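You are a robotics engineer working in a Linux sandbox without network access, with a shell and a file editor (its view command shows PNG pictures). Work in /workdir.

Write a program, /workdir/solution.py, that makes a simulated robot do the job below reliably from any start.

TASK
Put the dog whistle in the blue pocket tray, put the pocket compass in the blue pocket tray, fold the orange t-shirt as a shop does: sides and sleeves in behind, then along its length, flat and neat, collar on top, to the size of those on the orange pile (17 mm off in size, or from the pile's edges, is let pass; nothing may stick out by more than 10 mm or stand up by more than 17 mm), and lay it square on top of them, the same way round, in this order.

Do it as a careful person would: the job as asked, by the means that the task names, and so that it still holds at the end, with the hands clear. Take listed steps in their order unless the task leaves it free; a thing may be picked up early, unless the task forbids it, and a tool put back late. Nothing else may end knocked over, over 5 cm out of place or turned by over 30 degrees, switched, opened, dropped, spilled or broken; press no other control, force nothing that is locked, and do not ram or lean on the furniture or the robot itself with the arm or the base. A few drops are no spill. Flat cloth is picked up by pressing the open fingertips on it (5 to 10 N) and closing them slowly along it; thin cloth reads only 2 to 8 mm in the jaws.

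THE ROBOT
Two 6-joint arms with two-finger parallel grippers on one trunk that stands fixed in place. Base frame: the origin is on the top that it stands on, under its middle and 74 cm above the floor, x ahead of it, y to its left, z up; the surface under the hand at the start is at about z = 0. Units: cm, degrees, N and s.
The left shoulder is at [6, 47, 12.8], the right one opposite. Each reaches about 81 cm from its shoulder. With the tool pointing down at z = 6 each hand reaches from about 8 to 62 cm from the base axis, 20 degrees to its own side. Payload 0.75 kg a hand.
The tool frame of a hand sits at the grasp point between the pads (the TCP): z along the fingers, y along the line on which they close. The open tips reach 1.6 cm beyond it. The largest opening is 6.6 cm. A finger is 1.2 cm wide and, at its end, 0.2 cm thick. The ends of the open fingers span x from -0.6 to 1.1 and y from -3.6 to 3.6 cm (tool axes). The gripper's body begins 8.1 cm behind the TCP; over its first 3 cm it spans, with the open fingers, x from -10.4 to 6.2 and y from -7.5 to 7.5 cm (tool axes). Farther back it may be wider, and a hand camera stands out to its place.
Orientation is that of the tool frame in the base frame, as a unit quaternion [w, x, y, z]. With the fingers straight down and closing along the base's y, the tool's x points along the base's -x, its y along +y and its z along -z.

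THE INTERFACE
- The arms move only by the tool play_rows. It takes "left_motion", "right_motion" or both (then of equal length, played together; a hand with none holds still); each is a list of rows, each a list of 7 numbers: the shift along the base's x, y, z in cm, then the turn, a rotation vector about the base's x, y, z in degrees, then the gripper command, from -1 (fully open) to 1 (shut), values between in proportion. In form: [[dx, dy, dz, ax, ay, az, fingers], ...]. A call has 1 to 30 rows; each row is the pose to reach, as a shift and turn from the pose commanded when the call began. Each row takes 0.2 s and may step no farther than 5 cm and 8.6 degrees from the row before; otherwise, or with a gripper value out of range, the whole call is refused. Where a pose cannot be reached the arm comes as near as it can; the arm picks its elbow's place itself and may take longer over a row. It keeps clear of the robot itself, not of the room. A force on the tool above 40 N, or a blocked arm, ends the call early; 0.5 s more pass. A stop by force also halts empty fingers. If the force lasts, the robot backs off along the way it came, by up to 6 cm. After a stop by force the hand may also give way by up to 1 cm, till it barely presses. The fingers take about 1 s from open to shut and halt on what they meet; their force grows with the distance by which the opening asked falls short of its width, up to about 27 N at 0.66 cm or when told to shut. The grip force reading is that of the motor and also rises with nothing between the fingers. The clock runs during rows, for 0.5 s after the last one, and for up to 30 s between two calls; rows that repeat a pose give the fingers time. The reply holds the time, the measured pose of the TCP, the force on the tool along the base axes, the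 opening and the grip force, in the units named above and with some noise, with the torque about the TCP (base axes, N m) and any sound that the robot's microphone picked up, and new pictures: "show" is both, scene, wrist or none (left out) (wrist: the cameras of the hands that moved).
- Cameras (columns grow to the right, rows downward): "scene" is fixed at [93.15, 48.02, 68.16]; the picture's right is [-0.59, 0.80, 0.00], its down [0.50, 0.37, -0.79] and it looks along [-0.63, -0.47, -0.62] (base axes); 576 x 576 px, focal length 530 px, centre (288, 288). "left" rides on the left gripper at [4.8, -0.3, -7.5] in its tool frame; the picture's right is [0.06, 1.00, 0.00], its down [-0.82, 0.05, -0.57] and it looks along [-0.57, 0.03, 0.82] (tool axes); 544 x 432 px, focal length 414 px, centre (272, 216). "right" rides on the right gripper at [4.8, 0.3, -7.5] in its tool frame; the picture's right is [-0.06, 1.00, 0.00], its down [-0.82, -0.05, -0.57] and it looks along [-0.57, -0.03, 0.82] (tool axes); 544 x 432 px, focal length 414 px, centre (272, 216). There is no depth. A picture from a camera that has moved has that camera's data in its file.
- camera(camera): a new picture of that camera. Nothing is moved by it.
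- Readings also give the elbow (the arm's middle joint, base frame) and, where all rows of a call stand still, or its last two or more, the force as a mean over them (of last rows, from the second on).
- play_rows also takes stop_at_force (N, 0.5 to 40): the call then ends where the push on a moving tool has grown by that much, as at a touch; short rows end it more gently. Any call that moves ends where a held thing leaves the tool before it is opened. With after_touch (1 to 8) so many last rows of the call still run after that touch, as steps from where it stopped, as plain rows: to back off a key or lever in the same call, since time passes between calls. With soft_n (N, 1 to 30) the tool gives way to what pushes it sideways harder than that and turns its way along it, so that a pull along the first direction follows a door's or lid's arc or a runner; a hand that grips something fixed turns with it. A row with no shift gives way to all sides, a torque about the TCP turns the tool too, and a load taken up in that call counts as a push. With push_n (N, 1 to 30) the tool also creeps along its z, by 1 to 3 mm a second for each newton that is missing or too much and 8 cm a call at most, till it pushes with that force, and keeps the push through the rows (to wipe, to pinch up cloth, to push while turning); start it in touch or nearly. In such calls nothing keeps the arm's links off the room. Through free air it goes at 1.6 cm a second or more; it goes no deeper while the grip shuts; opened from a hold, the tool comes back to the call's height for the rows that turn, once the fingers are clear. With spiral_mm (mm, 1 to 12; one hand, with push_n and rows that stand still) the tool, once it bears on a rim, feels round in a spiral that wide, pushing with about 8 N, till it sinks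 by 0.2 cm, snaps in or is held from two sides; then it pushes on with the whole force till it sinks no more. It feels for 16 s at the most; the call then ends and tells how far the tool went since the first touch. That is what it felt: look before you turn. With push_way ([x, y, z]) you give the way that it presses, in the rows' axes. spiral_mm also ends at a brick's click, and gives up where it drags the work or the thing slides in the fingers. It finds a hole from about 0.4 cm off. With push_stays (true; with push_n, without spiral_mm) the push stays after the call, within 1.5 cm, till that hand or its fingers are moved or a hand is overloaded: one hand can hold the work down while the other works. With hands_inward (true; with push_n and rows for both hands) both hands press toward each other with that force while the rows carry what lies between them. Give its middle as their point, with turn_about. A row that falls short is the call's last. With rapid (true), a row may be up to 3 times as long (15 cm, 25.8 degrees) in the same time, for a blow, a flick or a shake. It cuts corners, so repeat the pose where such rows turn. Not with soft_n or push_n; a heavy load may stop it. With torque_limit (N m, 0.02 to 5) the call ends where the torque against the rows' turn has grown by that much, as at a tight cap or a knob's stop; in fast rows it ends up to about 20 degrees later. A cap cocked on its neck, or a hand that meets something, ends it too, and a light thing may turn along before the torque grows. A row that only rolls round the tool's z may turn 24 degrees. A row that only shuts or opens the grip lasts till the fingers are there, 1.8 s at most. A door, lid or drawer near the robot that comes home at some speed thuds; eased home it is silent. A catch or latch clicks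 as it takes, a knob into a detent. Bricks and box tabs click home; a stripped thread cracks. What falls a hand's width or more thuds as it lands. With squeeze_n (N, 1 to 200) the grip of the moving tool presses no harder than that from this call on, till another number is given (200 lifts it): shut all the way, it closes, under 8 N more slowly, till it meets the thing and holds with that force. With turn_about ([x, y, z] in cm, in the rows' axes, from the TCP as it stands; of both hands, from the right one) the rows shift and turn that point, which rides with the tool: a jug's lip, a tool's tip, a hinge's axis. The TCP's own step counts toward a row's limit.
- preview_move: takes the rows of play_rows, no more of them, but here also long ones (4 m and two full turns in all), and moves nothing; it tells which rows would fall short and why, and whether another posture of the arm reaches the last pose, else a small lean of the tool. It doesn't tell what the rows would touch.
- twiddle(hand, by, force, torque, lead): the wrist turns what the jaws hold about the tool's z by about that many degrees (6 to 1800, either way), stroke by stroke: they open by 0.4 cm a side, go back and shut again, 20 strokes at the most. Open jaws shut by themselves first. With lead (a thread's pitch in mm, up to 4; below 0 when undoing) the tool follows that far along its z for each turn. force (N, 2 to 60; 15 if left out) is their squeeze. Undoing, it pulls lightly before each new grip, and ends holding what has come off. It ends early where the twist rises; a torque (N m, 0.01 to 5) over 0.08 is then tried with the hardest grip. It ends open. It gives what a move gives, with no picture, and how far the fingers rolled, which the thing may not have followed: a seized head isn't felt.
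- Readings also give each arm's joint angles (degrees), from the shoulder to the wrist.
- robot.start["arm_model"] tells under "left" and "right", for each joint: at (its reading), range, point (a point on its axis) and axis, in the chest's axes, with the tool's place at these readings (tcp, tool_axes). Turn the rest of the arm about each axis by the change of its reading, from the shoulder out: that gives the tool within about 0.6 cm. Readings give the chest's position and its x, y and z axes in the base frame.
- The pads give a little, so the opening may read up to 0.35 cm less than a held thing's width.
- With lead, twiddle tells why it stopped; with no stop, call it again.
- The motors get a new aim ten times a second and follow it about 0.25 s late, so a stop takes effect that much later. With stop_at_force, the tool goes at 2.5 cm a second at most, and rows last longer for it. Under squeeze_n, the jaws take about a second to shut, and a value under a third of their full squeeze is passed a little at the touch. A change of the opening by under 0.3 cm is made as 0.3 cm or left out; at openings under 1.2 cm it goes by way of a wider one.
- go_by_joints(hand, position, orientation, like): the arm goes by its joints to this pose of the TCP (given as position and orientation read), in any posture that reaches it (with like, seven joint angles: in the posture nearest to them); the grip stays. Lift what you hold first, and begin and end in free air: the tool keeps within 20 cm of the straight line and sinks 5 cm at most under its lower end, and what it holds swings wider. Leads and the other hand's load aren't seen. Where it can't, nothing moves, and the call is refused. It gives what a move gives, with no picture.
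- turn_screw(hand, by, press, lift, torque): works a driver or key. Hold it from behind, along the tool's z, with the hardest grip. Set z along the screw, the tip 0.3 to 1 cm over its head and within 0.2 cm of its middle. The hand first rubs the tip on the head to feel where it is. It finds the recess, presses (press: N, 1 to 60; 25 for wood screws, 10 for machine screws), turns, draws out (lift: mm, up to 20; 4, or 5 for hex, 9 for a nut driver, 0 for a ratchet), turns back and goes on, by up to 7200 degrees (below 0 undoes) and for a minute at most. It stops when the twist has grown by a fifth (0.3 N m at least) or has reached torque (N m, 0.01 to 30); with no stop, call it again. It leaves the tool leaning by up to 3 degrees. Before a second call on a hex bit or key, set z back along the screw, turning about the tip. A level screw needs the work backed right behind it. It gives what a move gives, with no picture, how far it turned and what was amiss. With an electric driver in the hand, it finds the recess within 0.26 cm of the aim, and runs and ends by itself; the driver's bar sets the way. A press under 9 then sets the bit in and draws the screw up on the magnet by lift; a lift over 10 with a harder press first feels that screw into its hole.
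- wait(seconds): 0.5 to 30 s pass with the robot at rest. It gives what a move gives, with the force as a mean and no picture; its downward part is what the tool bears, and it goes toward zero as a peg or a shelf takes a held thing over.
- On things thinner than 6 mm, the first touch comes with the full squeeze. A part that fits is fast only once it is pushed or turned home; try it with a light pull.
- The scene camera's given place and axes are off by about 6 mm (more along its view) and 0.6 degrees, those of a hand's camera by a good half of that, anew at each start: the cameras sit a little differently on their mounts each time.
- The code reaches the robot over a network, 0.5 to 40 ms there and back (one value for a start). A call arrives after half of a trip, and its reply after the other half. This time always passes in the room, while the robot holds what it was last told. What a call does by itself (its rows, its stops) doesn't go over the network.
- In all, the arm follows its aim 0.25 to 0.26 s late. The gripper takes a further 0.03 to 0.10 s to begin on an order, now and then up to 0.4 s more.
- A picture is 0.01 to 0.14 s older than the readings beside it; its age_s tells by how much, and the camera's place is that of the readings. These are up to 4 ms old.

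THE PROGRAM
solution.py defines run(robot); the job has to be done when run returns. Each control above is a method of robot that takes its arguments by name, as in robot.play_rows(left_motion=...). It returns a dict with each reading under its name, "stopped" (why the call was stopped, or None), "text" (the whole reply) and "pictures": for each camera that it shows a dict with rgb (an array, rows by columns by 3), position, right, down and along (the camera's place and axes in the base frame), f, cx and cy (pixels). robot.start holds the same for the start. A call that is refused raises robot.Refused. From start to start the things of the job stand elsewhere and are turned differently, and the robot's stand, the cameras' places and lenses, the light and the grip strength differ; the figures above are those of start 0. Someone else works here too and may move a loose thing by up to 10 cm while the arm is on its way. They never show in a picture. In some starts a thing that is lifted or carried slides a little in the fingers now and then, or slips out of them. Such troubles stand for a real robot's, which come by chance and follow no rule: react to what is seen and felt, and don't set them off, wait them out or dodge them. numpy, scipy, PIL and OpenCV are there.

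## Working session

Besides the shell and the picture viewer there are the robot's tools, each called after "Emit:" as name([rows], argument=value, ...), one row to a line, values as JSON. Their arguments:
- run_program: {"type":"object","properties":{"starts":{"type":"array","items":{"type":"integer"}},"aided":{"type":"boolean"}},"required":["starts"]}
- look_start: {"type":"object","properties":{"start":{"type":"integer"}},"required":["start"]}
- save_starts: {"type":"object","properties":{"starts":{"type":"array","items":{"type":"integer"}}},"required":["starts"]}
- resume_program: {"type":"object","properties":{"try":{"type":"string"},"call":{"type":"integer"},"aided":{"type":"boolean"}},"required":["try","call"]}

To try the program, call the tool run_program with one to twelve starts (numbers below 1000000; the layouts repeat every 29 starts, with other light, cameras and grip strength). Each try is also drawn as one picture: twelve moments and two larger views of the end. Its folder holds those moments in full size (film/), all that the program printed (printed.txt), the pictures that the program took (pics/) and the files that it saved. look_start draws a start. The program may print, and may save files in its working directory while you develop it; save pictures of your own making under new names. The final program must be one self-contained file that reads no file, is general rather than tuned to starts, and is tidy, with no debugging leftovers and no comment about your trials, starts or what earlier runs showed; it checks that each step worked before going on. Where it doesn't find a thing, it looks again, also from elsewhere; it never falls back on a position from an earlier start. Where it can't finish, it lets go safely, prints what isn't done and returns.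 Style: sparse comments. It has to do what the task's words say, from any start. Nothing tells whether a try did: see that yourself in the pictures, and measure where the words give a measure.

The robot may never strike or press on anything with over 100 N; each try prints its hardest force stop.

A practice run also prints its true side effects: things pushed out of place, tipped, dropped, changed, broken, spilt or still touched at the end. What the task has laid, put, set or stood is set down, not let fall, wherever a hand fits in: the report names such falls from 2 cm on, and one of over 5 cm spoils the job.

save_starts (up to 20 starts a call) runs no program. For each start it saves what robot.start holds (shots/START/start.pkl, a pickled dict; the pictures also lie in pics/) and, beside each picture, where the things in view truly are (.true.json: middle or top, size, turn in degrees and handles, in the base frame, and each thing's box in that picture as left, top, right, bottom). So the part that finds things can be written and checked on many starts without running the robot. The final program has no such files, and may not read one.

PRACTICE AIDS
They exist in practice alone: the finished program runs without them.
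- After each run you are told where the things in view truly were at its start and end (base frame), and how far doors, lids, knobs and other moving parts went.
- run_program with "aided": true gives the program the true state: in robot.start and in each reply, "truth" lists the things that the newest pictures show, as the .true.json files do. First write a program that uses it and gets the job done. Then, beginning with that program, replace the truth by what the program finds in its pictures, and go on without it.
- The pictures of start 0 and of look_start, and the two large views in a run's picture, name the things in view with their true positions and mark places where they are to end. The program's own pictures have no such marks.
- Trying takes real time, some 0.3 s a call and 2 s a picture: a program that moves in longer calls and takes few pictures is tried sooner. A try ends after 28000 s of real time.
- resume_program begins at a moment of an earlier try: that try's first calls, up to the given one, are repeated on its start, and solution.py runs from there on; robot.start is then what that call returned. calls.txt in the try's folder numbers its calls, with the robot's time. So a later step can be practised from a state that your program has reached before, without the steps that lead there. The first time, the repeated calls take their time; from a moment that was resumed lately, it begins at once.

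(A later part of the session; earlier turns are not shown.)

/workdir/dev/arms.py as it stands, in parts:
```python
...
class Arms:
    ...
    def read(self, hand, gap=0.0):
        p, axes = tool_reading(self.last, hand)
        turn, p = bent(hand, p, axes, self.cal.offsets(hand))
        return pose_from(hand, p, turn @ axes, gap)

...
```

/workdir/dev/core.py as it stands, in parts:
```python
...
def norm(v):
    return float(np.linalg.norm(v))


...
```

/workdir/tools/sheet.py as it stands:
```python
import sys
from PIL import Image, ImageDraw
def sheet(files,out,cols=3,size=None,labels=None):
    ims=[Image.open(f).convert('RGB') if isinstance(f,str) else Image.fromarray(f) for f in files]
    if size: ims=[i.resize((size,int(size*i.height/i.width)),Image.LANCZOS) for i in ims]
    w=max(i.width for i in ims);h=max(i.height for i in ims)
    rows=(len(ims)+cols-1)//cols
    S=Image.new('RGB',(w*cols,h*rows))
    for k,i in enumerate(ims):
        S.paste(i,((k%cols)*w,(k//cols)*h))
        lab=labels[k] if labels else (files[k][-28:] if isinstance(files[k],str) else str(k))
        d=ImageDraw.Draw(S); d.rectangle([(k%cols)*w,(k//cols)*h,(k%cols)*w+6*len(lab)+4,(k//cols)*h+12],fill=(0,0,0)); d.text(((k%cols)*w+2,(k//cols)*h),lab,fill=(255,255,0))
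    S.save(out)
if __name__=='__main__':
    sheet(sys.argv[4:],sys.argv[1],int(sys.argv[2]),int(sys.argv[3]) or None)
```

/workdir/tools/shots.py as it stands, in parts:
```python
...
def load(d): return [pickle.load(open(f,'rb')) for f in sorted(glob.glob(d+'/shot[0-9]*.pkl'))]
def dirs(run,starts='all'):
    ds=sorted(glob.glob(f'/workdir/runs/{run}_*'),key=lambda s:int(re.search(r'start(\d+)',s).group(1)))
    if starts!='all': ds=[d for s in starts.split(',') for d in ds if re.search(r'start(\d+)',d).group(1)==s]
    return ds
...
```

```bash
cd /workdir; export OMP_NUM_THREADS=1; python3 tools/shots.py view/a.png 6 280 020 9,25,8 scene peek; cat tools/final.py; cat tools/states.py; cat tools/lib.py
```

```text
"""final.py OUT COLS RUN STARTS TAGREGEX: top view and height map of tagged stereo pairs, in the frame of the true pile (or packet)"""
exec(open('/workdir/tools/lib.py').read())
def relief_on(shots,G,px,zs,win=0.6):
    ims=[]
    for s in shots:
        g=np.log(s.rgb.astype(np.float32).mean(-1)+4);k=s.cam.f/norm(s.cam.p-at(G.mean((0,1)),4))
        ims.append((blur(g,max(.5,.1*k))-blur(g,.5*k),(~s.hidden()).astype(np.float32)))
    vol=[]
    for z in zs:
        P=[]
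        for s,(b,m) in zip(shots,ims):
            u=np.clip(s.cam.pixel(G,z),-9,9999).astype(np.float32)
            a=cv2.remap(b,u[...,0],u[...,1],cv2.INTER_LINEAR);w=cv2.remap(m,u[...,0],u[...,1],cv2.INTER_LINEAR)
            P.append(np.clip(a/(np.sqrt(blur(a*a,win/px))+1e-4),-2,2)*w)
        vol.append(sum(blur(P[i]*P[j],win/px) for i in range(len(P)) for j in range(i)))
    vol=np.array(vol);return zs[vol.argmax(0)],vol.max(0)
if __name__=='__main__':
    out,cols,run,starts,tag=sys.argv[1:6];ims=[];labs=[];px=.11
    for r in run.split('+'):
      for d in dirs(r,starts):
        S=load(d)
        for name in sorted({s['tag'] for s in S if re.search(tag,s['tag'])},key=lambda t:[s['tag'] for s in S].index(t)):
            g=[s for s in S if s['tag']==name];w=[s for s in g if s['cam']!='scene'][:3]
            T=[t for s in g for t in s['truth'] or [] if t['name']=='orange t-shirt']
            if len(w)<2: continue
            on=name not in('packet',);base=4.2*on
            if on:
                P=[t for s in g for t in s['truth'] or [] if t['name'].startswith('folded') and t['centre'][2]>2]
                box=Box(vec(*P[0]['centre'][:2]),along(P[0]['yaw']-90),PILE)
            else: box=Box(vec(*T[0]['centre'][:2]),vec(1,0),PILE)
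            a,b=np.meshgrid(np.arange(16,-16,-px),np.arange(14,-14,-px),indexing='ij')
            G=box.centre+a[...,None]*box.axis+b[...,None]*left_of(box.axis)
            sh=[shot_of(s) for s in w];z,sc=relief_on(sh,G,px,np.arange(-.2,base+7,.2))
            im=[cv2.remap(s.rgb,*np.moveaxis(s.cam.pixel(G,base+1.5).astype(np.float32),-1,0),cv2.INTER_CUBIC) for s in sh[:2]]
            im=np.where((b>0)[...,None],*(im if sh[0].cam.p[1]>sh[1].cam.p[1] else im[::-1])).copy()
            c=cv2.applyColorMap(np.uint8(np.clip((z-base)/5,0,1)*255),cv2.COLORMAP_JET)[...,::-1].copy();c[sc<.2]=0
            q=np.int32([((14-s*9.45)/px,(16-t*11.45)/px) for s,t in((1,1),(1,-1),(-1,-1),(-1,1))])
            for i in(im,c): cv2.polylines(i,[q],True,(255,255,255) if i is c else (0,0,255))
            inner=(np.abs(a)<9)&(np.abs(b)<7.5)&(sc>.2)
            ims+=[im,c];labs+=[d.split('/')[-1].replace('_start','/')+' '+name,f"top {T[0]['top_z']-base:.1f} med {np.median(z[inner])-base:.1f}" if T else '']
    contact(ims,out,int(cols),None,labs)
"""states.py OUT COLS RUN STARTS TAGREGEX [px x0 x1 y0 y1]: one merged top-down view per tagged look"""
exec(open('/workdir/tools/lib.py').read())
out,cols,run,starts,tag=sys.argv[1:6];px,x0,x1,y0,y1=[float(a) for a in sys.argv[6:]] or (3.6,0,62,-22,44)
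ims=[];labs=[]
for r in run.split('+'):
  for d in dirs(r,starts):
    S=load(d);group=[]
    for i,s in enumerate(S):
        if not re.search(tag,s['tag']): continue
        if s['cam']!='scene': group.append((i,s))
        if group and (s['cam']=='scene' or i+1==len(S) or S[i+1]['tag']!=s['tag']):
            P=None
            for j,g in group[::-1]:
                sh=shot_of(g);Q=Plan(sh,(x0,x1),(y0,y1),px)
                if P is None: P=Q;continue
                sh.rgb=np.repeat(255*np.uint8(~grown(sh.hidden(),4))[...,None],3,2);M=Plan(sh,(x0,x1),(y0,y1),px).im[...,0]>200
                P.im[M]=Q.im[M]
            P.marks(s['truth']);ims.append(P.im);labs.append(f"{d.split('/')[-1].replace('_start','/')} #{group[0][0]} {s['tag']}");group=[]
contact(ims,out,int(cols),None,labs)
"""exec this to get all pieces plus helpers for saved shots"""
import sys,glob,pickle,re,os,time
sys.path.insert(0,'/workdir/tools')
for _n in 'core cal arms see things shirt cloth fold'.split():
    if os.path.exists(f'/workdir/dev/{_n}.py'): exec(open(f'/workdir/dev/{_n}.py').read())
from shots import load,dirs
from sheet import sheet as contact
np.set_printoptions(precision=1,suppress=True,linewidth=170)
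log=print
def shot_of(s,errors=None):
    t=Shot(s['cam'],{**s['state'],'pictures':{s['cam']:s['pic']}});C=Calibration();C.errors=s['errors'] if errors is None else errors
    t.cam=C.camera(t);t.tag=s['tag'];t.truth=s['truth'];return t
def true_pile(s):
    T=[t for t in s['truth'] if t['name'].startswith('folded')]
    return Box(vec(*T[0]['centre'][:2]),along(T[0]['yaw']-90),vec(22.9,18.9)) if T else Box(vec(0,-90),vec(1,0),vec(1,1))
class Plan:
    def __init__(s,shot,x=(0,64),y=(-16,48),px=6,z=.4):
        s.x,s.y,s.px=x,y,px
        G=np.stack(np.meshgrid(np.arange(x[1],x[0],-1/px),np.arange(y[1],y[0],-1/px),indexing='ij'),-1)
        u=np.clip(shot.cam.pixel(G,z),-9,9999).astype(np.float32);s.im=cv2.remap(shot.rgb,u[...,0],u[...,1],cv2.INTER_CUBIC)
    def uv(s,p): return int(round((s.y[1]-p[1])*s.px)),int(round((s.x[1]-p[0])*s.px))
    def dots(s,P,c=(0,0,255),r=0):
        for p in P: cv2.circle(s.im,s.uv(p),r,c,-1)
    def line(s,P,c=(0,0,255)): cv2.polylines(s.im,[np.array([s.uv(p) for p in P])],True,c)
    def text(s,t,p,c=(0,0,255)): cv2.putText(s.im,t,tuple(np.add(s.uv(p),(-7,4))),0,.4,c)
    def marks(s,truth):
        for t in truth or []:
            if t['name']=='orange t-shirt' and 'own_corners' in t:
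                for n,p in zip(('H0','H1','S2','S3','N'),t['own_corners']+[t['neck']]): s.text(n,p)
```

View /workdir/view/a.png

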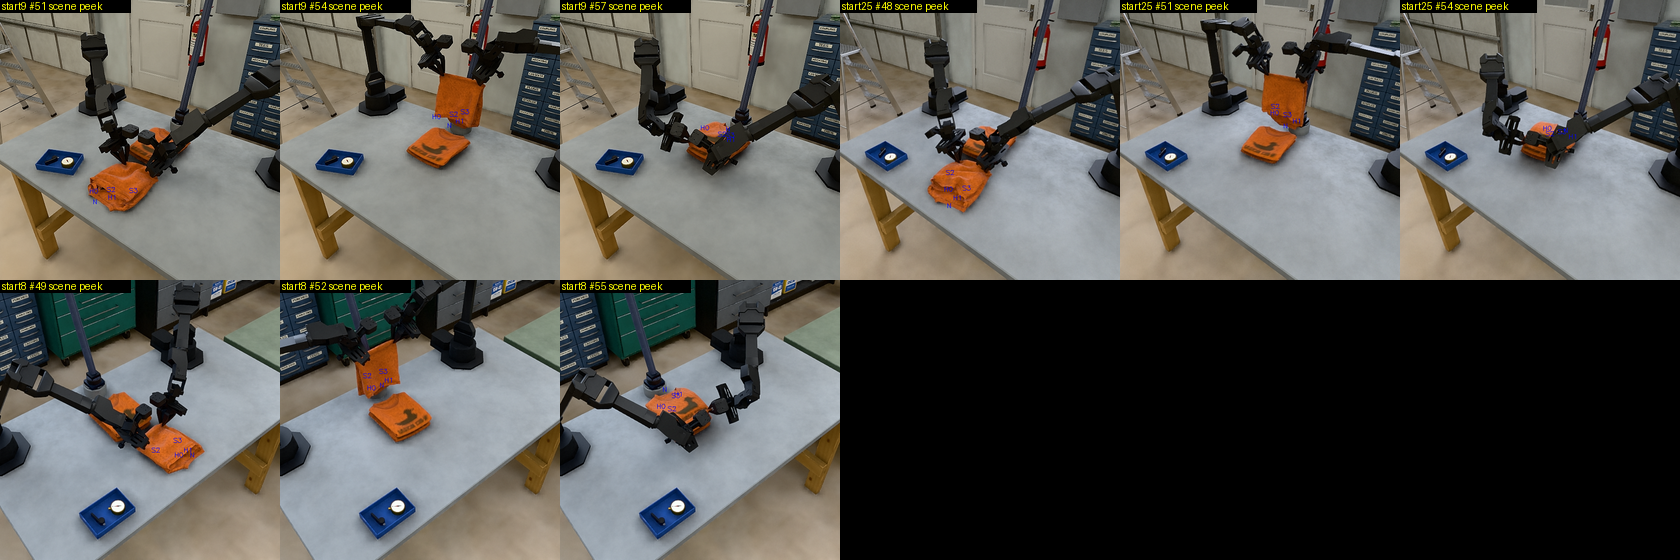

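```bash
cd /workdir; export OMP_NUM_THREADS=1; python3 tools/final.py view/a.png 6 020 9,25,8 'piled|back'; python3 tools/states.py view/b.png 5 020 9,25,8 'spread|side0|slid|side1|packet' 4.4 5 66 -26 36; grep -h "shirt {" runs/020_start{9,25,8}/log.txt | tail -n 30 | cut -c1-200 | awk 'NR%1==0' | tail -12
```

```text
   shirt {'own_corners': [[15.3, -8.4, 5.1], [13.1, 3.9, 4.6], [17.5, -5.1, 4.9], [12.5, -2.3, 4.3]], 'neck': [6.9, -2.6, 1.8], 'lies_open': 0.32, 'top_z': 8.0}
   shirt {'own_corners': [[25.5, -30.7, 5.1], [23.0, -18.2, 4.3], [27.1, -27.2, 4.7], [22.5, -24.6, 4.3]], 'neck': [17.2, -25.1, 1.8], 'lies_open': 0.32, 'top_z': 8.5}
   shirt {'own_corners': [[44.3, 38.5, 0.1], [39.7, 40.2, 2.2], [49.9, 35.8, 0.3], [39.6, 46.7, 0.1]], 'neck': [33.6, 27.5, 0.4], 'lies_open': 0.24, 'top_z': 6.3}
   shirt {'own_corners': [[19.3, -15.5, 0.7], [23.6, 0.8, 0.2], [18.5, 31.8, 1.9], [46.2, -2.4, 0.2]], 'neck': [39.9, 22.5, 0.2], 'lies_open': 0.63, 'top_z': 3.2}
   shirt {'own_corners': [[47.1, -5.3, 0.9], [46.3, 25.9, 1.2], [19.6, 34.8, 1.7], [19.4, -12.8, 0.7]], 'neck': [28.0, 10.7, 0.6], 'lies_open': 0.7, 'top_z': 2.7}
   shirt {'own_corners': [[15.1, -8.3, 1.2], [13.1, 21.5, 0.9], [45.6, 32.2, 1.1], [48.4, -13.7, 1.2]], 'neck': [56.3, 10.3, 0.3], 'lies_open': 0.96, 'top_z': 2.6}
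   shirt {'own_corners': [[15.7, 6.9, 1.3], [12.9, 20.8, 0.8], [44.4, 32.3, 1.1], [47.7, 11.3, 2.4]], 'neck': [56.2, 11.4, 0.2], 'lies_open': 0.73, 'top_z': 2.8}
   shirt {'own_corners': [[15.2, -0.6, 0.6], [12.3, 14.1, 0.8], [43.1, 27.4, 1.1], [47.1, 4.5, 2.2]], 'neck': [55.4, 4.7, 0.6], 'lies_open': 0.76, 'top_z': 2.5}
   shirt {'own_corners': [[14.3, -1.2, 0.6], [14.7, 1.2, 2.1], [44.4, -4.6, 2.3], [46.4, 4.9, 1.6]], 'neck': [55.1, 5.3, 0.2], 'lies_open': 0.49, 'top_z': 3.1}
   shirt {'own_corners': [[51.5, 0.1, 2.3], [51.7, 4.4, 1.2], [44.1, -4.5, 1.7], [45.7, 5.0, 1.2]], 'neck': [54.3, 5.3, 0.3], 'lies_open': 0.27, 'top_z': 3.9}
   shirt {'own_corners': [[15.2, -7.7, 4.3], [14.1, 2.2, 4.3], [19.6, -5.4, 5.0], [14.7, 0.4, 4.9]], 'neck': [7.7, 0.8, 3.3], 'lies_open': 0.3, 'top_z': 8.1}
   shirt {'own_corners': [[24.3, -34.7, 4.3], [25.9, -24.6, 4.3], [29.0, -33.6, 4.6], [25.9, -26.7, 4.9]], 'neck': [19.3, -24.5, 3.5], 'lies_open': 0.3, 'top_z': 8.2}
```

View /workdir/view/a.png

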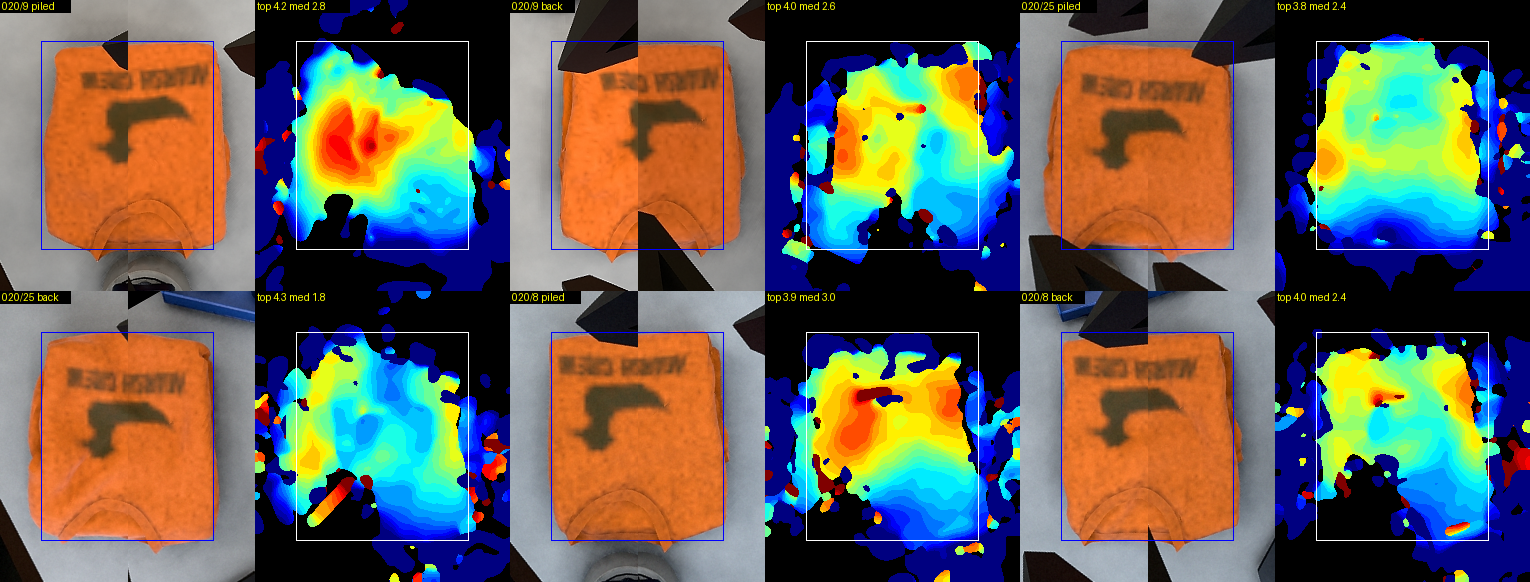

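View /workdir/view/b.png

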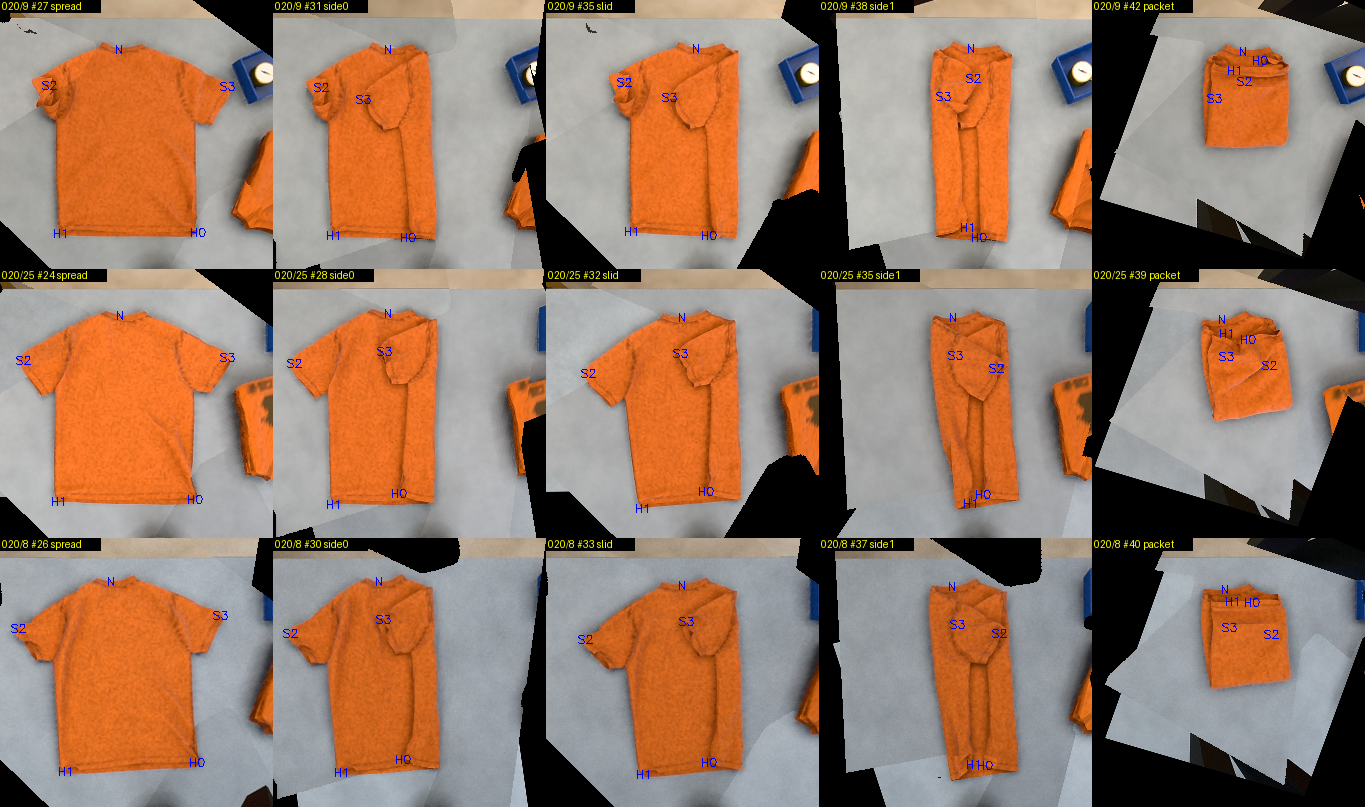

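```bash
cd /workdir; export OMP_NUM_THREADS=1; cat > /tmp/lay.py <<'E'
import json,glob,pickle,numpy as np
np.set_printoptions(precision=0,suppress=True)
L=pickle.load(open('tools/layouts.pkl','rb'))
for k in range(29):
    T={}
    for f in glob.glob(f'shots/{k}/pics/*.true.json'):
        j=json.load(open(f)); j=j if isinstance(j,list) else j.get('things',j)
        for t in j: T.setdefault(t['name']+str(round(t.get('centre',t.get('top',[0,0,0]))[2])) if t['name'].startswith('folded') else t['name'],t)
    s=f'{k:2d} '
    for n,t in T.items():
        c=t.get('centre',t.get('top'))
        s+=f"{n[:14]}({c[0]:.0f},{c[1]:.0f},{c[2]:.0f}|{t.get('yaw',0):.0f}) "
    print(s)
E
python3 /tmp/lay.py
```

```text
 0 dog whistle(51,-10,1|-24) blue pocket tr(51,-25,0|71) pocket compass(43,0,1|-152) orange t-shirt(44,34,2|0) folded orange (24,-27,3|77) folded orange (23,-27,1|75) pocket tray(51,-25,1|71) 
 1 dog whistle(38,-20,1|29) blue pocket tr(54,-47,0|95) pocket compass(45,-16,1|99) orange t-shirt(33,17,2|0) folded orange (33,-49,3|95) folded orange (32,-50,1|93) 
 2 dog whistle(40,-8,1|152) blue pocket tr(52,-32,0|72) pocket compass(45,7,1|-60) orange t-shirt(39,38,2|0) folded orange (29,-32,3|74) folded orange (28,-32,1|72) pocket tray(52,-32,1|72) 
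 3 dog whistle(34,-31,1|-172) blue pocket tr(53,-46,0|96) pocket compass(44,-10,1|-25) orange t-shirt(40,14,2|0) folded orange (32,-48,3|101) folded orange (31,-49,1|98) pocket tray(53,-46,1|96) 
 4 dog whistle(58,-20,1|118) blue pocket tr(52,-34,0|87) pocket compass(37,-6,1|46) orange t-shirt(39,22,2|0) folded orange (30,-40,3|66) folded orange (30,-40,1|63) 
 5 dog whistle(41,-7,1|159) blue pocket tr(51,-23,0|57) pocket compass(47,6,1|15) orange t-shirt(43,36,2|0) folded orange (25,-28,3|75) pocket tray(51,-23,1|57) folded orange (24,-28,1|72) 
 6 dog whistle(44,4,1|128) blue pocket tr(46,-23,0|100) pocket compass(51,4,1|173) orange t-shirt(44,38,2|0) pocket tray(46,-23,1|100) folded orange (24,-28,3|70) folded orange (23,-28,1|68) 
 7 dog whistle(46,1,1|-124) blue pocket tr(54,-26,0|82) pocket compass(27,4,1|-15) orange t-shirt(39,33,2|0) folded orange (32,-28,3|60) folded orange (31,-28,1|57) pocket tray(54,-26,1|82) 
 8 dog whistle(50,-10,1|101) blue pocket tr(52,-32,0|90) pocket compass(34,3,1|-170) orange t-shirt(40,39,2|0) folded orange (31,-31,3|74) folded orange (30,-31,1|72) pocket tray(52,-32,1|90) 
 9 dog whistle(44,-9,1|98) blue pocket tr(50,-25,0|113) pocket compass(25,3,1|167) orange t-shirt(33,37,2|0) folded orange (23,-27,3|72) folded orange (22,-27,1|70) pocket tray(50,-25,1|113) 
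10 dog whistle(48,-10,1|80) blue pocket tr(49,-31,0|106) pocket compass(26,-7,1|35) orange t-shirt(33,35,2|0) folded orange (24,-28,3|79) folded orange (23,-28,1|76) pocket tray(49,-31,1|106) 
11 dog whistle(46,-6,1|118) blue pocket tr(49,-27,0|106) pocket compass(36,4,1|-170) orange t-shirt(37,31,2|0) folded orange (28,-25,3|102) folded orange (27,-26,1|100) pocket tray(49,-27,1|106) 
12 dog whistle(37,-0,1|93) blue pocket tr(41,-25,0|122) pocket compass(17,-2,1|113) orange t-shirt(32,32,2|0) folded orange (15,-28,3|66) pocket tray(41,-25,1|122) folded orange (14,-28,1|63) 
13 dog whistle(40,-6,1|146) blue pocket tr(28,-37,0|85) pocket compass(19,-4,1|53) orange t-shirt(27,32,2|0) folded orange (6,-24,3|85) folded orange (5,-24,1|83) pocket tray(28,-37,1|85) 
14 dog whistle(32,-3,1|153) blue pocket tr(40,-37,0|120) pocket compass(31,7,1|103) orange t-shirt(35,36,2|0) folded orange (16,-22,3|73) folded orange (16,-23,1|71) pocket tray(40,-37,1|120) 
15 dog whistle(56,-3,1|157) blue pocket tr(54,-27,0|98) pocket compass(34,-7,1|-107) orange t-shirt(37,24,2|0) folded orange (31,-31,3|102) folded orange (30,-32,1|100) pocket tray(54,-27,1|98) 
16 dog whistle(41,-13,1|-43) blue pocket tr(50,-32,0|78) pocket compass(26,3,1|-57) orange t-shirt(44,38,2|0) folded orange (22,-26,3|86) folded orange (21,-26,1|83) pocket tray(50,-32,1|78) 
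17 dog whistle(54,-6,1|111) blue pocket tr(49,-25,0|78) pocket compass(34,8,1|27) orange t-shirt(36,34,2|0) 
18 dog whistle(34,-16,1|95) blue pocket tr(53,-32,0|92) pocket compass(47,-5,1|-13) orange t-shirt(38,31,2|0) folded orange (31,-37,3|102) folded orange (30,-38,1|99) pocket tray(53,-32,1|92) 
19 dog whistle(56,-7,1|27) blue pocket tr(54,-32,0|95) pocket compass(40,7,1|159) orange t-shirt(34,34,2|0) folded orange (30,-28,3|120) folded orange (29,-28,1|118) 
20 dog whistle(37,-8,1|-179) blue pocket tr(47,-30,0|60) pocket compass(45,6,1|-46) orange t-shirt(40,32,2|0) folded orange (21,-23,3|76) folded orange (20,-23,1|74) pocket tray(47,-30,1|60) 
21 dog whistle(32,-5,1|-116) blue pocket tr(52,-28,0|73) pocket compass(48,11,1|47) orange t-shirt(38,37,2|0) folded orange (31,-27,3|93) folded orange (30,-28,1|91) pocket tray(52,-28,1|73) 
22 dog whistle(51,2,1|96) blue pocket tr(51,-30,0|88) pocket compass(44,-2,1|146) orange t-shirt(39,28,2|0) folded orange (30,-27,3|103) folded orange (29,-28,1|100) pocket tray(51,-30,1|88) 
23 dog whistle(26,-2,1|99) blue pocket tr(37,-21,0|102) pocket compass(15,8,1|-13) orange t-shirt(31,36,2|0) pocket tray(37,-21,1|102) folded orange (11,-21,3|108) folded orange (10,-22,1|105) 
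24 dog whistle(48,-32,1|93) blue pocket tr(53,-48,0|76) pocket compass(28,-20,1|90) orange t-shirt(40,18,2|0) folded orange (32,-52,3|87) folded orange (30,-52,1|84) pocket tray(53,-48,1|76) 
25 dog whistle(47,-5,1|84) blue pocket tr(52,-32,0|89) pocket compass(35,9,1|146) orange t-shirt(35,35,2|0) folded orange (30,-26,3|103) folded orange (29,-27,1|100) pocket tray(52,-32,1|89) 
26 dog whistle(55,-12,1|106) blue pocket tr(52,-29,0|99) pocket compass(41,2,1|126) orange t-shirt(38,42,2|0) folded orange (29,-24,3|87) folded orange (28,-24,1|85) pocket tray(52,-29,1|99) 
27 dog whistle(48,1,1|-119) blue pocket tr(47,-33,0|95) pocket compass(41,5,1|60) orange t-shirt(34,22,2|0) folded orange (22,-27,3|112) folded orange (22,-28,1|109) pocket tray(47,-33,1|95) 
28 dog whistle(35,-25,1|19) blue pocket tr(52,-45,0|84) pocket compass(49,-8,1|159) orange t-shirt(33,16,2|0) folded orange (31,-45,3|88) folded orange (30,-45,1|86) pocket tray(52,-45,1|84) 
```

```bash
cd /workdir; for k in 9 25 8 10; do echo "--- $k"; sed -n '/== pile$/,$p' runs/020_start$k/log.txt | grep -E "^\* (slide|pile)|push|STOP|== " | cut -c1-210; done; cat > /tmp/q.py <<'E'
exec(open('/workdir/tools/lib.py').read())
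for d in dirs('020','9,25,8,10,0,5,21,22'):
    S=load(d)
    for tg in('piled','back'):
        P=[t for s in S if s['tag']==tg for t in s['truth'] or [] if t['name'].startswith('folded')]
        print(d[-9:],tg,{(*np.round(t['centre'],1).tolist(),round(t['yaw']-90,1)) for t in P})
E
OMP_NUM_THREADS=1 python3 /tmp/q.py
```

```text
--- 9
== pile
* pile seen [ 23.5 -27.7] -17.8 true [([23.1, -27.3], -18.0), ([22.1, -27.4], -20.0)]
* slide [array([ 23.5, -27.7]), array([ 17.2, -13.1]), array([19. ,  1.5])] 0
 t=304.4 r=1395 push r p=[19.3  1.5  5.2] e=[0. 0. 0.] tr=[3.3 3.  3.6] F=[ -4. -19.   8.] w=6.6
* pile seen [20.1  0.3] -2.3 true [([19.4, 1.0], -2.0), ([18.8, 0.1], -5.0)]
 t=318.8 r=1466 push l p=[35.9  7.9  2.5] e=[0. 0. 0.] tr=[ 2.1 -1.8  0.9] F=[-9.  8. 10.] w=0.56 | r p=[36.1 -4.7  2.6] e=[0. 0. 0.] tr=[3.7 3.4 4. ] F=[-11.  -8.   9.] w=0.4
== piled
* slide [array([20.1,  0.3]), array([ 23.5, -27.7])] 0
 t=351.4 r=1743 push r p=[ 23.5 -27.    6.4] e=[0. 0. 0.] tr=[3.6 4.4 4.8] F=[ 5. 12. 12.] w=6.6
== back
--- 25
== pile
* pile seen [ 30.4 -26.4] 12.8 true [([29.8, -26.2], 13.0), ([28.8, -27.4], 10.0)]
* slide [array([ 30.4, -26.4]), array([ 20.9, -18.7]), array([19.4, -3. ])] 0
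 t=296.5 r=1359 push r p=[19.8 -3.   5.2] e=[0. 0. 0.] tr=[1.1 2.9 2.9] F=[ -2. -16.   8.] w=6.6
* pile seen [20.1 -3.2] 10.7 true [([19.7, -3.2], 11.0), ([18.6, -4.5], 8.0)]
 t=310.6 r=1408 push l p=[34.9  6.3  2.3] e=[0. 0. 0.] tr=[ 2.2 -2.8  0.9] F=[-11.   9.   9.] w=0.62 | r p=[37.1 -6.4  2.4] e=[0. 0. 0.] tr=[1.8 2.7 3.1] F=[-11.  -9.   7.] w=0.42
== piled
* slide [array([20.1, -3.2]), array([ 30.4, -26.4])] 0
 t=342.2 r=1685 push r p=[ 30.6 -25.9   6.6] e=[0. 0. 0.] tr=[2.2 3.3 3.6] F=[ 5. 10. 10.] w=6.52
== back
--- 8
== pile
* pile seen [ 31.3 -31.7] -15.2 true [([30.8, -31.4], -16.0), ([29.9, -31.4], -18.0)]
* slide [array([ 31.3, -31.7]), array([ 21.3, -24.5]), array([19.2, -1.3])] 0
 t=323.4 r=1644 push r p=[19.8 -1.5  5.2] e=[0. 0. 0.] tr=[1.5 3.7 3.3] F=[ -3. -20.  10.] w=6.61
* pile seen [20.6 -1.9] 0.4 true [([20.2, -1.6], 0.0), ([19.7, -2.1], -3.0)]
 t=336.2 r=1690 push l p=[34.7  7.7  2.4] e=[0. 0. 0.] tr=[ 2.6 -1.8  1.4] F=[-6.  4. 10.] w=0.67 | r p=[36.7 -6.   2.4] e=[0. 0. 0.] tr=[2.3 3.7 3.7] F=[-10.  -8.  10.] w=0.61
== piled
* slide [array([20.6, -1.9]), array([ 31.3, -31.7])] 0
 t=369.6 r=1922 push r p=[ 31.3 -31.    6.4] e=[0. 0. 0.] tr=[2.1 4.6 4.4] F=[ 8. 11. 12.] w=6.55
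== back
--- 10
== pile
* pile seen [ 24.1 -29.1] -11.6 true [([24.0, -28.4], -11.0), ([23.0, -28.2], -14.0)]
* slide [array([ 24.1, -29.1]), array([ 18.3, -15.6]), array([20.4, -2.1])] 0
 t=317.3 r=1530 push r p=[20.7 -2.1  5. ] e=[0. 0. 0.] tr=[2.3 2.6 3. ] F=[ -5. -18.   9.] w=6.59
* pile seen [21.3 -2.7] 4.5 true [([20.8, -2.1], 5.0), ([19.7, -3.0], 2.0)]
 t=329.6 r=1579 push l p=[51.2  7.6  2.1] e=[0. 0. 0.] tr=[ 1.7 -2.   0.7] F=[-5.  8.  7.] w=0.38 | r p=[52.7 -6.7  2.3] e=[0. 0. 0.] tr=[2.8 2.4 3.4] F=[8. 6. 8.] w=0.22
== piled
* slide [array([21.3, -2.7]), array([ 24.1, -29.1])] 0
 t=359.6 r=1790 push r p=[ 24.1 -28.2   6. ] e=[0. 0. 0.] tr=[3.2 3.1 3.6] F=[ 4. 11. 10.] w=6.59
== back
20_start9 piled {(19.5, 1.0, 3.1, -2.0), (18.8, 0.1, 1.0, -5.0)}
20_start9 back {(22.5, -25.8, 1.0, -19.0), (23.3, -24.9, 3.1, -16.0)}
0_start25 piled {(18.6, -4.5, 1.0, 8.0), (19.7, -3.2, 3.1, 11.0)}
0_start25 back {(29.8, -25.1, 3.1, 12.0), (28.8, -26.4, 1.0, 10.0)}
20_start8 piled {(19.8, -1.8, 3.1, -2.0), (19.6, -2.2, 1.0, -3.0)}
20_start8 back {(30.5, -29.8, 3.1, -16.0), (30.2, -30.1, 1.0, -18.0)}
0_start10 piled {(20.8, -2.1, 3.1, 5.0), (19.7, -3.0, 1.0, 2.0)}
0_start10 back {(24.5, -21.8, 3.1, -4.0), (23.5, -21.9, 1.0, -7.0)}
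20_start0 piled {(19.0, -0.9, 1.0, -5.0), (19.9, -0.8, 3.1, -2.0)}
20_start0 back {(24.7, -24.4, 3.1, -11.0), (23.7, -24.2, 1.0, -15.0)}
20_start5 piled {(18.8, -2.7, 1.0, -3.0), (19.7, -2.2, 3.1, 0.0)}
20_start5 back {(23.9, -27.1, 1.0, -18.0), (24.8, -26.9, 3.1, -16.0)}
0_start21 piled {(19.2, -2.9, 1.0, 8.0), (20.1, -1.6, 3.1, 10.0)}
0_start21 back {(31.0, -25.2, 3.1, 4.0), (29.9, -25.9, 1.0, 1.0)}
0_start22 piled {(18.2, -3.0, 3.1, 8.0), (17.1, -4.0, 1.0, 5.0)}
0_start22 back {(29.3, -25.6, 3.1, 10.0), (28.3, -26.8, 1.0, 7.0)}
```

```bash
cd /workdir; cat > /tmp/q.py <<'E'
import glob,pickle,numpy as np,re
for d in sorted(glob.glob('runs/0[012]*_start*')):
    if int(d[5:8])<9: continue
    last={};out=[]
    for f in sorted(glob.glob(d+'/shot*.pkl')):
        s=pickle.load(open(f,'rb'))
        if s['tag'] not in('cal','stow','flat0'): continue
        for t in s['truth'] or []:
            n=t['name']
            if n.startswith('folded'):
                if t['centre'][2]<2: continue
            if n=='blue pocket tray': continue
            c=np.array(t.get('centre',t.get('top'))[:2])
            if n in last and np.linalg.norm(c-last[n])>0.6: out.append(f"{n.split()[-1][:5]}@{s['state']['clock']:.0f}:{np.linalg.norm(c-last[n]):.0f}")
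            last[n]=c
    if out: print(d[5:],' '.join(out))
E
OMP_NUM_THREADS=1 python3 /tmp/q.py; grep -v shot runs/020_start6/log.txt | sed -n '/== stow/,$p' | cut -c1-170 | head -60
```

```text
009_start0 whist@72:18 whist@92:1 compa@92:23 tray@92:1
010_start0 whist@72:18 compa@92:24
010_start13 whist@70:37 compa@86:32
010_start23 whist@71:25 compa@85:9 compa@120:42
010_start3 whist@69:25 compa@86:33
012_start0 whist@76:18 compa@96:3 whist@121:1 compa@121:21 tray@121:1
012_start10 whist@74:23 compa@90:1 compa@111:31
012_start16 whist@76:24 compa@98:39
012_start21 whist@76:32 compa@98:37
012_start22 whist@80:35 tray@80:1 compa@100:25
012_start25 whist@79:31 compa@96:8 compa@118:46
012_start26 whist@76:21 compa@98:29
012_start3 whist@76:26 compa@98:33
012_start5 whist@74:20 compa@95:27
013_start0 whist@76:18 compa@99:23
013_start10 whist@76:24 compa@97:31
013_start11 whist@76:24 compa@98:30
013_start16 whist@76:24 compa@97:39
013_start21 whist@76:32 compa@98:37 tray@98:1
013_start22 whist@79:36 tray@79:1 compa@100:26
013_start25 whist@85:31 compa@101:8 compa@135:51
013_start26 whist@75:21 compa@97:29
013_start5 whist@74:20 compa@97:27
013_start6 whist@78:31 compa@98:24
013_start9 whist@76:21 compa@98:34
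014_start0 whist@78:18 compa@101:24
014_start10 whist@76:23
014_start11 whist@78:23 compa@100:30
014_start16 whist@77:24 compa@100:40
014_start21 whist@77:32 whist@100:1 compa@100:37 tray@100:1
014_start22 whist@80:35 compa@102:25
014_start25 whist@82:31 compa@104:42
014_start26 whist@79:22 compa@99:4 compa@120:25
014_start5 whist@77:20 compa@98:27
014_start6 whist@81:31 compa@106:24
014_start9 whist@78:21 compa@102:35
019_start0 whist@79:18 compa@102:24
019_start10 whist@78:24 compa@100:30
019_start11 whist@77:24 compa@99:30
019_start16 whist@77:24 compa@100:39
019_start2 whist@80:29 compa@101:37
019_start21 whist@78:32 whist@102:1 compa@102:36 tray@102:1
019_start22 whist@81:36 tray@81:1 compa@97:7 compa@120:33
019_start25 whist@79:31 compa@98:6 compa@130:35
019_start26 whist@78:21 compa@100:29
019_start5 whist@76:20 compa@98:27
019_start6 whist@80:31 compa@103:24 tray@103:1
019_start9 whist@77:20 compa@100:35
020_start0 whist@78:18 whist@104:1 compa@104:23 tray@104:1
020_start10 whist@77:24 compa@98:30
020_start2 whist@81:30
020_start21 whist@71:10 whist@92:7 whist@115:45 compa@138:37
020_start22 whist@83:35 tray@83:1 compa@107:25
020_start25 whist@78:31 compa@100:42
020_start26 whist@78:21 compa@98:29
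020_start5 whist@75:20 compa@96:27
020_start6 whist@79:31 compa@97:8
020_start7 whist@81:31 tray@81:1 compa@123:37
020_start8 whist@81:25 compa@103:36
020_start9 whist@72:9 whist@92:23 compa@113:35
== stow
 t=57.4 r=267 move r p=[ 46.4 -23.2  33.1] e=[-0.1 -0.1 -0. ] tr=[0.2 0.2 0.1] F=[-10.  -6.  -7.] w=6.59
 t=60.4 r=273 move r p=[43.7  2.8 18. ] e=[-0.2 -0.2 -0.1] tr=[0.3 0.3 0.1] F=[-12. -13.  -5.] w=6.59
 t=65.9 r=281 move r p=[44.5  3.1  4.4] e=[ 0.2  0.  -0.1] tr=[0.3 0.3 0.1] F=[2. 3. 4.] w=5.11
 t=66.8 r=283 move r p=[44.6  3.   1.9] e=[0.3 0.  0. ] tr=[0.3 0.3 0.1] F=[4. 3. 6.] w=5.04
 t=69.3 r=287 move r p=[45.   3.5 12.1] e=[0.7 0.4 0.2] tr=[-0.   0.1 -0. ] F=[1. 0. 2.] w=1.76
 t=72.4 r=291 move r p=[ 46.5 -26.4   5.9] e=[-0.1 -0.1 -0. ] tr=[0.  0.1 0. ] F=[1. 1. 5.] w=1.76
 t=73.5 r=293 move r p=[ 46.7 -26.4   2.8] e=[ 0.  -0.   0.4] tr=[0.  0.1 0. ] F=[1. 2. 7.] w=1.76
 t=75.7 r=295 move r p=[ 46.6 -26.2  11. ] e=[-0.   0.2 -0.4] tr=[0.  0.  0.2] F=[ 1. -1. -8.] w=2.95
 t=78.0 r=297 move r p=[ 46.4 -22.9  33.2] e=[-0.1  0.1  0.1] tr=[ 0.1 -0.   0.1] F=[ 1.  1. -6.] w=6.59
 t=80.4 r=302 move r p=[ 46.5 -23.1  33.4] e=[-0.1 -0.1  0.3] tr=[0.1 0.  0. ] F=[-0.  2. -5.] w=6.59
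 t=83.4 r=306 move r p=[48.4  2.9 17.8] e=[-0.1 -0.1  0. ] tr=[0.1 0.1 0. ] F=[-11. -14.  -5.] w=6.59
 t=88.2 r=312 move r p=[51.9  3.3  4.3] e=[ 0.2 -0.3 -0.2] tr=[0.1 0.1 0. ] F=[2. 3. 6.] w=6.59
 t=89.7 r=315 settle r p=[51.7  3.7  3.8] e=[-0.1  0.1 -0.7] tr=[-0.2  0.7  0. ] F=[-18. -19.  -1.] w=6.59
 t=90.7 r=316 move r p=[51.8  3.9  1.9] e=[0.  0.3 0. ] tr=[-0.2  0.7  0. ] F=[12. 12.  5.] w=6.55
 t=93.0 r=318 move r p=[51.6  4.2 11.7] e=[-0.2  0.6 -0.2] tr=[-0.1  0.4  0.1] F=[-12. -13.  -1.] w=0.0
 t=95.9 r=321 move r p=[ 46.4 -22.6  32.9] e=[-0.2  0.5 -0.2] tr=[-0.1  0.2  0.2] F=[10.  8.  6.] w=6.59
 t=98.3 r=325 move r p=[ 46.4 -23.1  32.9] e=[-0.1  0.  -0.2] tr=[-0.   0.2  0.2] F=[4. 4. 0.] w=6.59
 t=101.2 r=330 move r p=[51.5  0.6 17.7] e=[-0.   0.2 -0.1] tr=[0.  0.1 0.3] F=[-12. -14.  -4.] w=6.59
 t=105.7 r=336 move r p=[58.9  6.7  9.2] e=[0. 0. 0.] tr=[0.  0.1 0.3] F=[-7. -7.  2.] w=6.59
    right hand out of reach, approached as far as the arm can: row 10 (row 10: joint 2 at its end (1 is at the shoulder); short by 0.4 cm and 5.0 degrees)
 t=109.1 r=339 move r p=[ 46.3 -23.4  32.3] e=[-0.2 -0.3 -0.8] tr=[0.1 0.3 0.6] F=[ 1.  1. -5.] w=6.59
 t=111.4 r=343 move r p=[ 46.3 -23.4  32.8] e=[-0.2 -0.4 -0.3] tr=[0.2 0.4 0.7] F=[-2. -1. -7.] w=6.59
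 t=114.3 r=347 move r p=[53.8  2.  16.7] e=[-0.6 -0.1 -0.3] tr=[0.4 0.5 0.9] F=[-10. -12.  -1.] w=6.59
 t=118.6 r=354 move r p=[58.8  6.5  7.8] e=[0. 0. 0.] tr=[0.4 0.5 0.9] F=[-6. -6.  2.] w=6.59
    right hand out of reach, approached as far as the arm can: row 10 (row 10: joint 2 at its end (1 is at the shoulder); short by 0.3 cm and 4.0 degrees)
 t=122.0 r=357 move r p=[ 46.3 -23.   33.1] e=[-0.2  0.1  0. ] tr=[0.5 0.4 0.9] F=[ 1.  0. -6.] w=6.59
 t=124.4 r=361 move r p=[ 46.4 -23.3  33.3] e=[-0.2 -0.2  0.2] tr=[0.6 0.5 0.8] F=[ 4.  3. -1.] w=6.59
 t=127.2 r=365 move r p=[53.6  1.9 17.2] e=[-0.7 -0.1  0.2] tr=[0.9 0.6 0.7] F=[-10. -12.  -3.] w=6.59
 t=131.6 r=370 move r p=[59.2  6.4  8.1] e=[0. 0. 0.] tr=[0.9 0.6 0.7] F=[-8. -8.  2.] w=6.59
    right hand out of reach, approached as far as the arm can: row 10 (row 10: joint 2 at its end (1 is at the shoulder); short by 0.3 cm and 5.0 degrees)
 t=134.9 r=374 move r p=[ 46.5 -23.2  32.7] e=[-0.1 -0.1 -0.4] tr=[0.9 0.6 0.9] F=[ 1.  1. -7.] w=6.59
 t=137.3 r=378 move r p=[ 46.4 -23.3  33. ] e=[-0.1 -0.2 -0.1] tr=[1.  0.6 0.9] F=[-0.  0. -7.] w=6.59
 t=140.2 r=382 move r p=[54.   1.6 16.5] e=[-0.8 -0.3 -0.5] tr=[1.3 0.8 1.1] F=[-12. -13.  -2.] w=6.59
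 t=144.5 r=388 move r p=[59.   6.5  8.2] e=[0. 0. 0.] tr=[1.3 0.8 1.1] F=[-7. -5.  1.] w=6.59
    right hand out of reach, approached as far as the arm can: row 10 (row 10: joint 2 at its end (1 is at the shoulder); short by 0.3 cm and 5.0 degrees)
 t=147.9 r=391 move r p=[ 46.2 -23.1  32.9] e=[-0.3 -0.  -0.2] tr=[1.4 0.8 1.2] F=[ 1.  1. -6.] w=6.59
Traceback (most recent call last):
  File "solution.py", line 1495, in run
    trial(robot)
    ~~~~~^^^^^^^
  File "solution.py", line 1636, in trial
  File "solution.py", line 750, in stow
    raise Unfinished(f"the {kind} is not in the tray")
<run_path>.Unfinished: the compass is not in the tray
```

```bash
cd /workdir; export OMP_NUM_THREADS=1; python3 tools/states.py view/a.png 6 020 7,0,21,26 'flat|bundle|spread' 3.4 0 66 -24 56;  python3 tools/states.py view/b.png 6 019 16,11 'flat|bundle|spread' 3.4 0 66 -24 56; for f in 020_start7 019_start16 019_start11; do echo $f; sed -n '/== flat0/,$p' runs/$f/log.txt | grep -E "^\*|STOP|reach" | cut -c1-170 | head -20; done
```

```text
020_start7
* area 358 cut 0 ink 0 lie [30.1 21.1] 16 match 0.22 t 127.5
* shake [49.3 32. ]
* area 738 cut 0 ink 0 lie [34.4 18.9] 211 match 0.37 t 171.8
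* cuffs
* area 482 cut 0 ink 0 lie [59.1 11.6] 182 match 0.22 t 196.9
* shake [12.8 27.9]
* area 458 cut 0 ink 0 lie [17.3  7.5] 26 match 0.23 t 243.7
* shake [32.5 -4.4]
019_start16
* area 344 cut 0 ink 0 lie [31.1 30.5] 351 match 0.22 t 107.5
* shake [53.  32.3]
* area 621 cut 0 ink 4 lie [ 25.8 -10.1] 116 match 0.24 t 147.4
* shake [20.4 34.7]
* area 624 cut 0 ink 4 lie [24.5 19.1] 234 match 0.26 t 188.4
* shake [37. -5.]
* area 558 cut 0 ink 0 lie [14.4 19.7] 344 match 0.24 t 228.8
* shake [34.4  9.8]
019_start11
* area 361 cut 0 ink 0 lie [24.5 22.6] 354 match 0.21 t 103.8
* shake [46.5 25.4]
* area 683 cut 0 ink 0 lie [34.3 21.6] 214 match 0.35 t 146.3
* shake [37.9 -5.6]
* area 912 cut 0 ink 0 lie [38.2 27.9] 224 match 0.53 t 190.7
    left hand out of reach, approached as far as the arm can: row 21 (row 21: the arm would meet the robot's body; short by 1.3 cm and 0.0 degrees)
* cuffs
* area 1078 cut 0 ink 0 lie [ 4.8 14.2] 360 match 0.57 t 212.9
* hem lay
* spread 1438 ink 23 lie [55.6 10.6] 184 match 0.78
* fold {'right': (5, array([0., 0.]), -4, array([29., 31.])), 'left': (-11, array([ 0., -0.]), 30, array([ 17., -31.]))}
* fold {'left': (-161, array([-0., -0.]), -30, array([ 7., 34.]))}
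* fold {'left': (-8, array([ 0., -0.]), 23, array([19., 21.]))}
```

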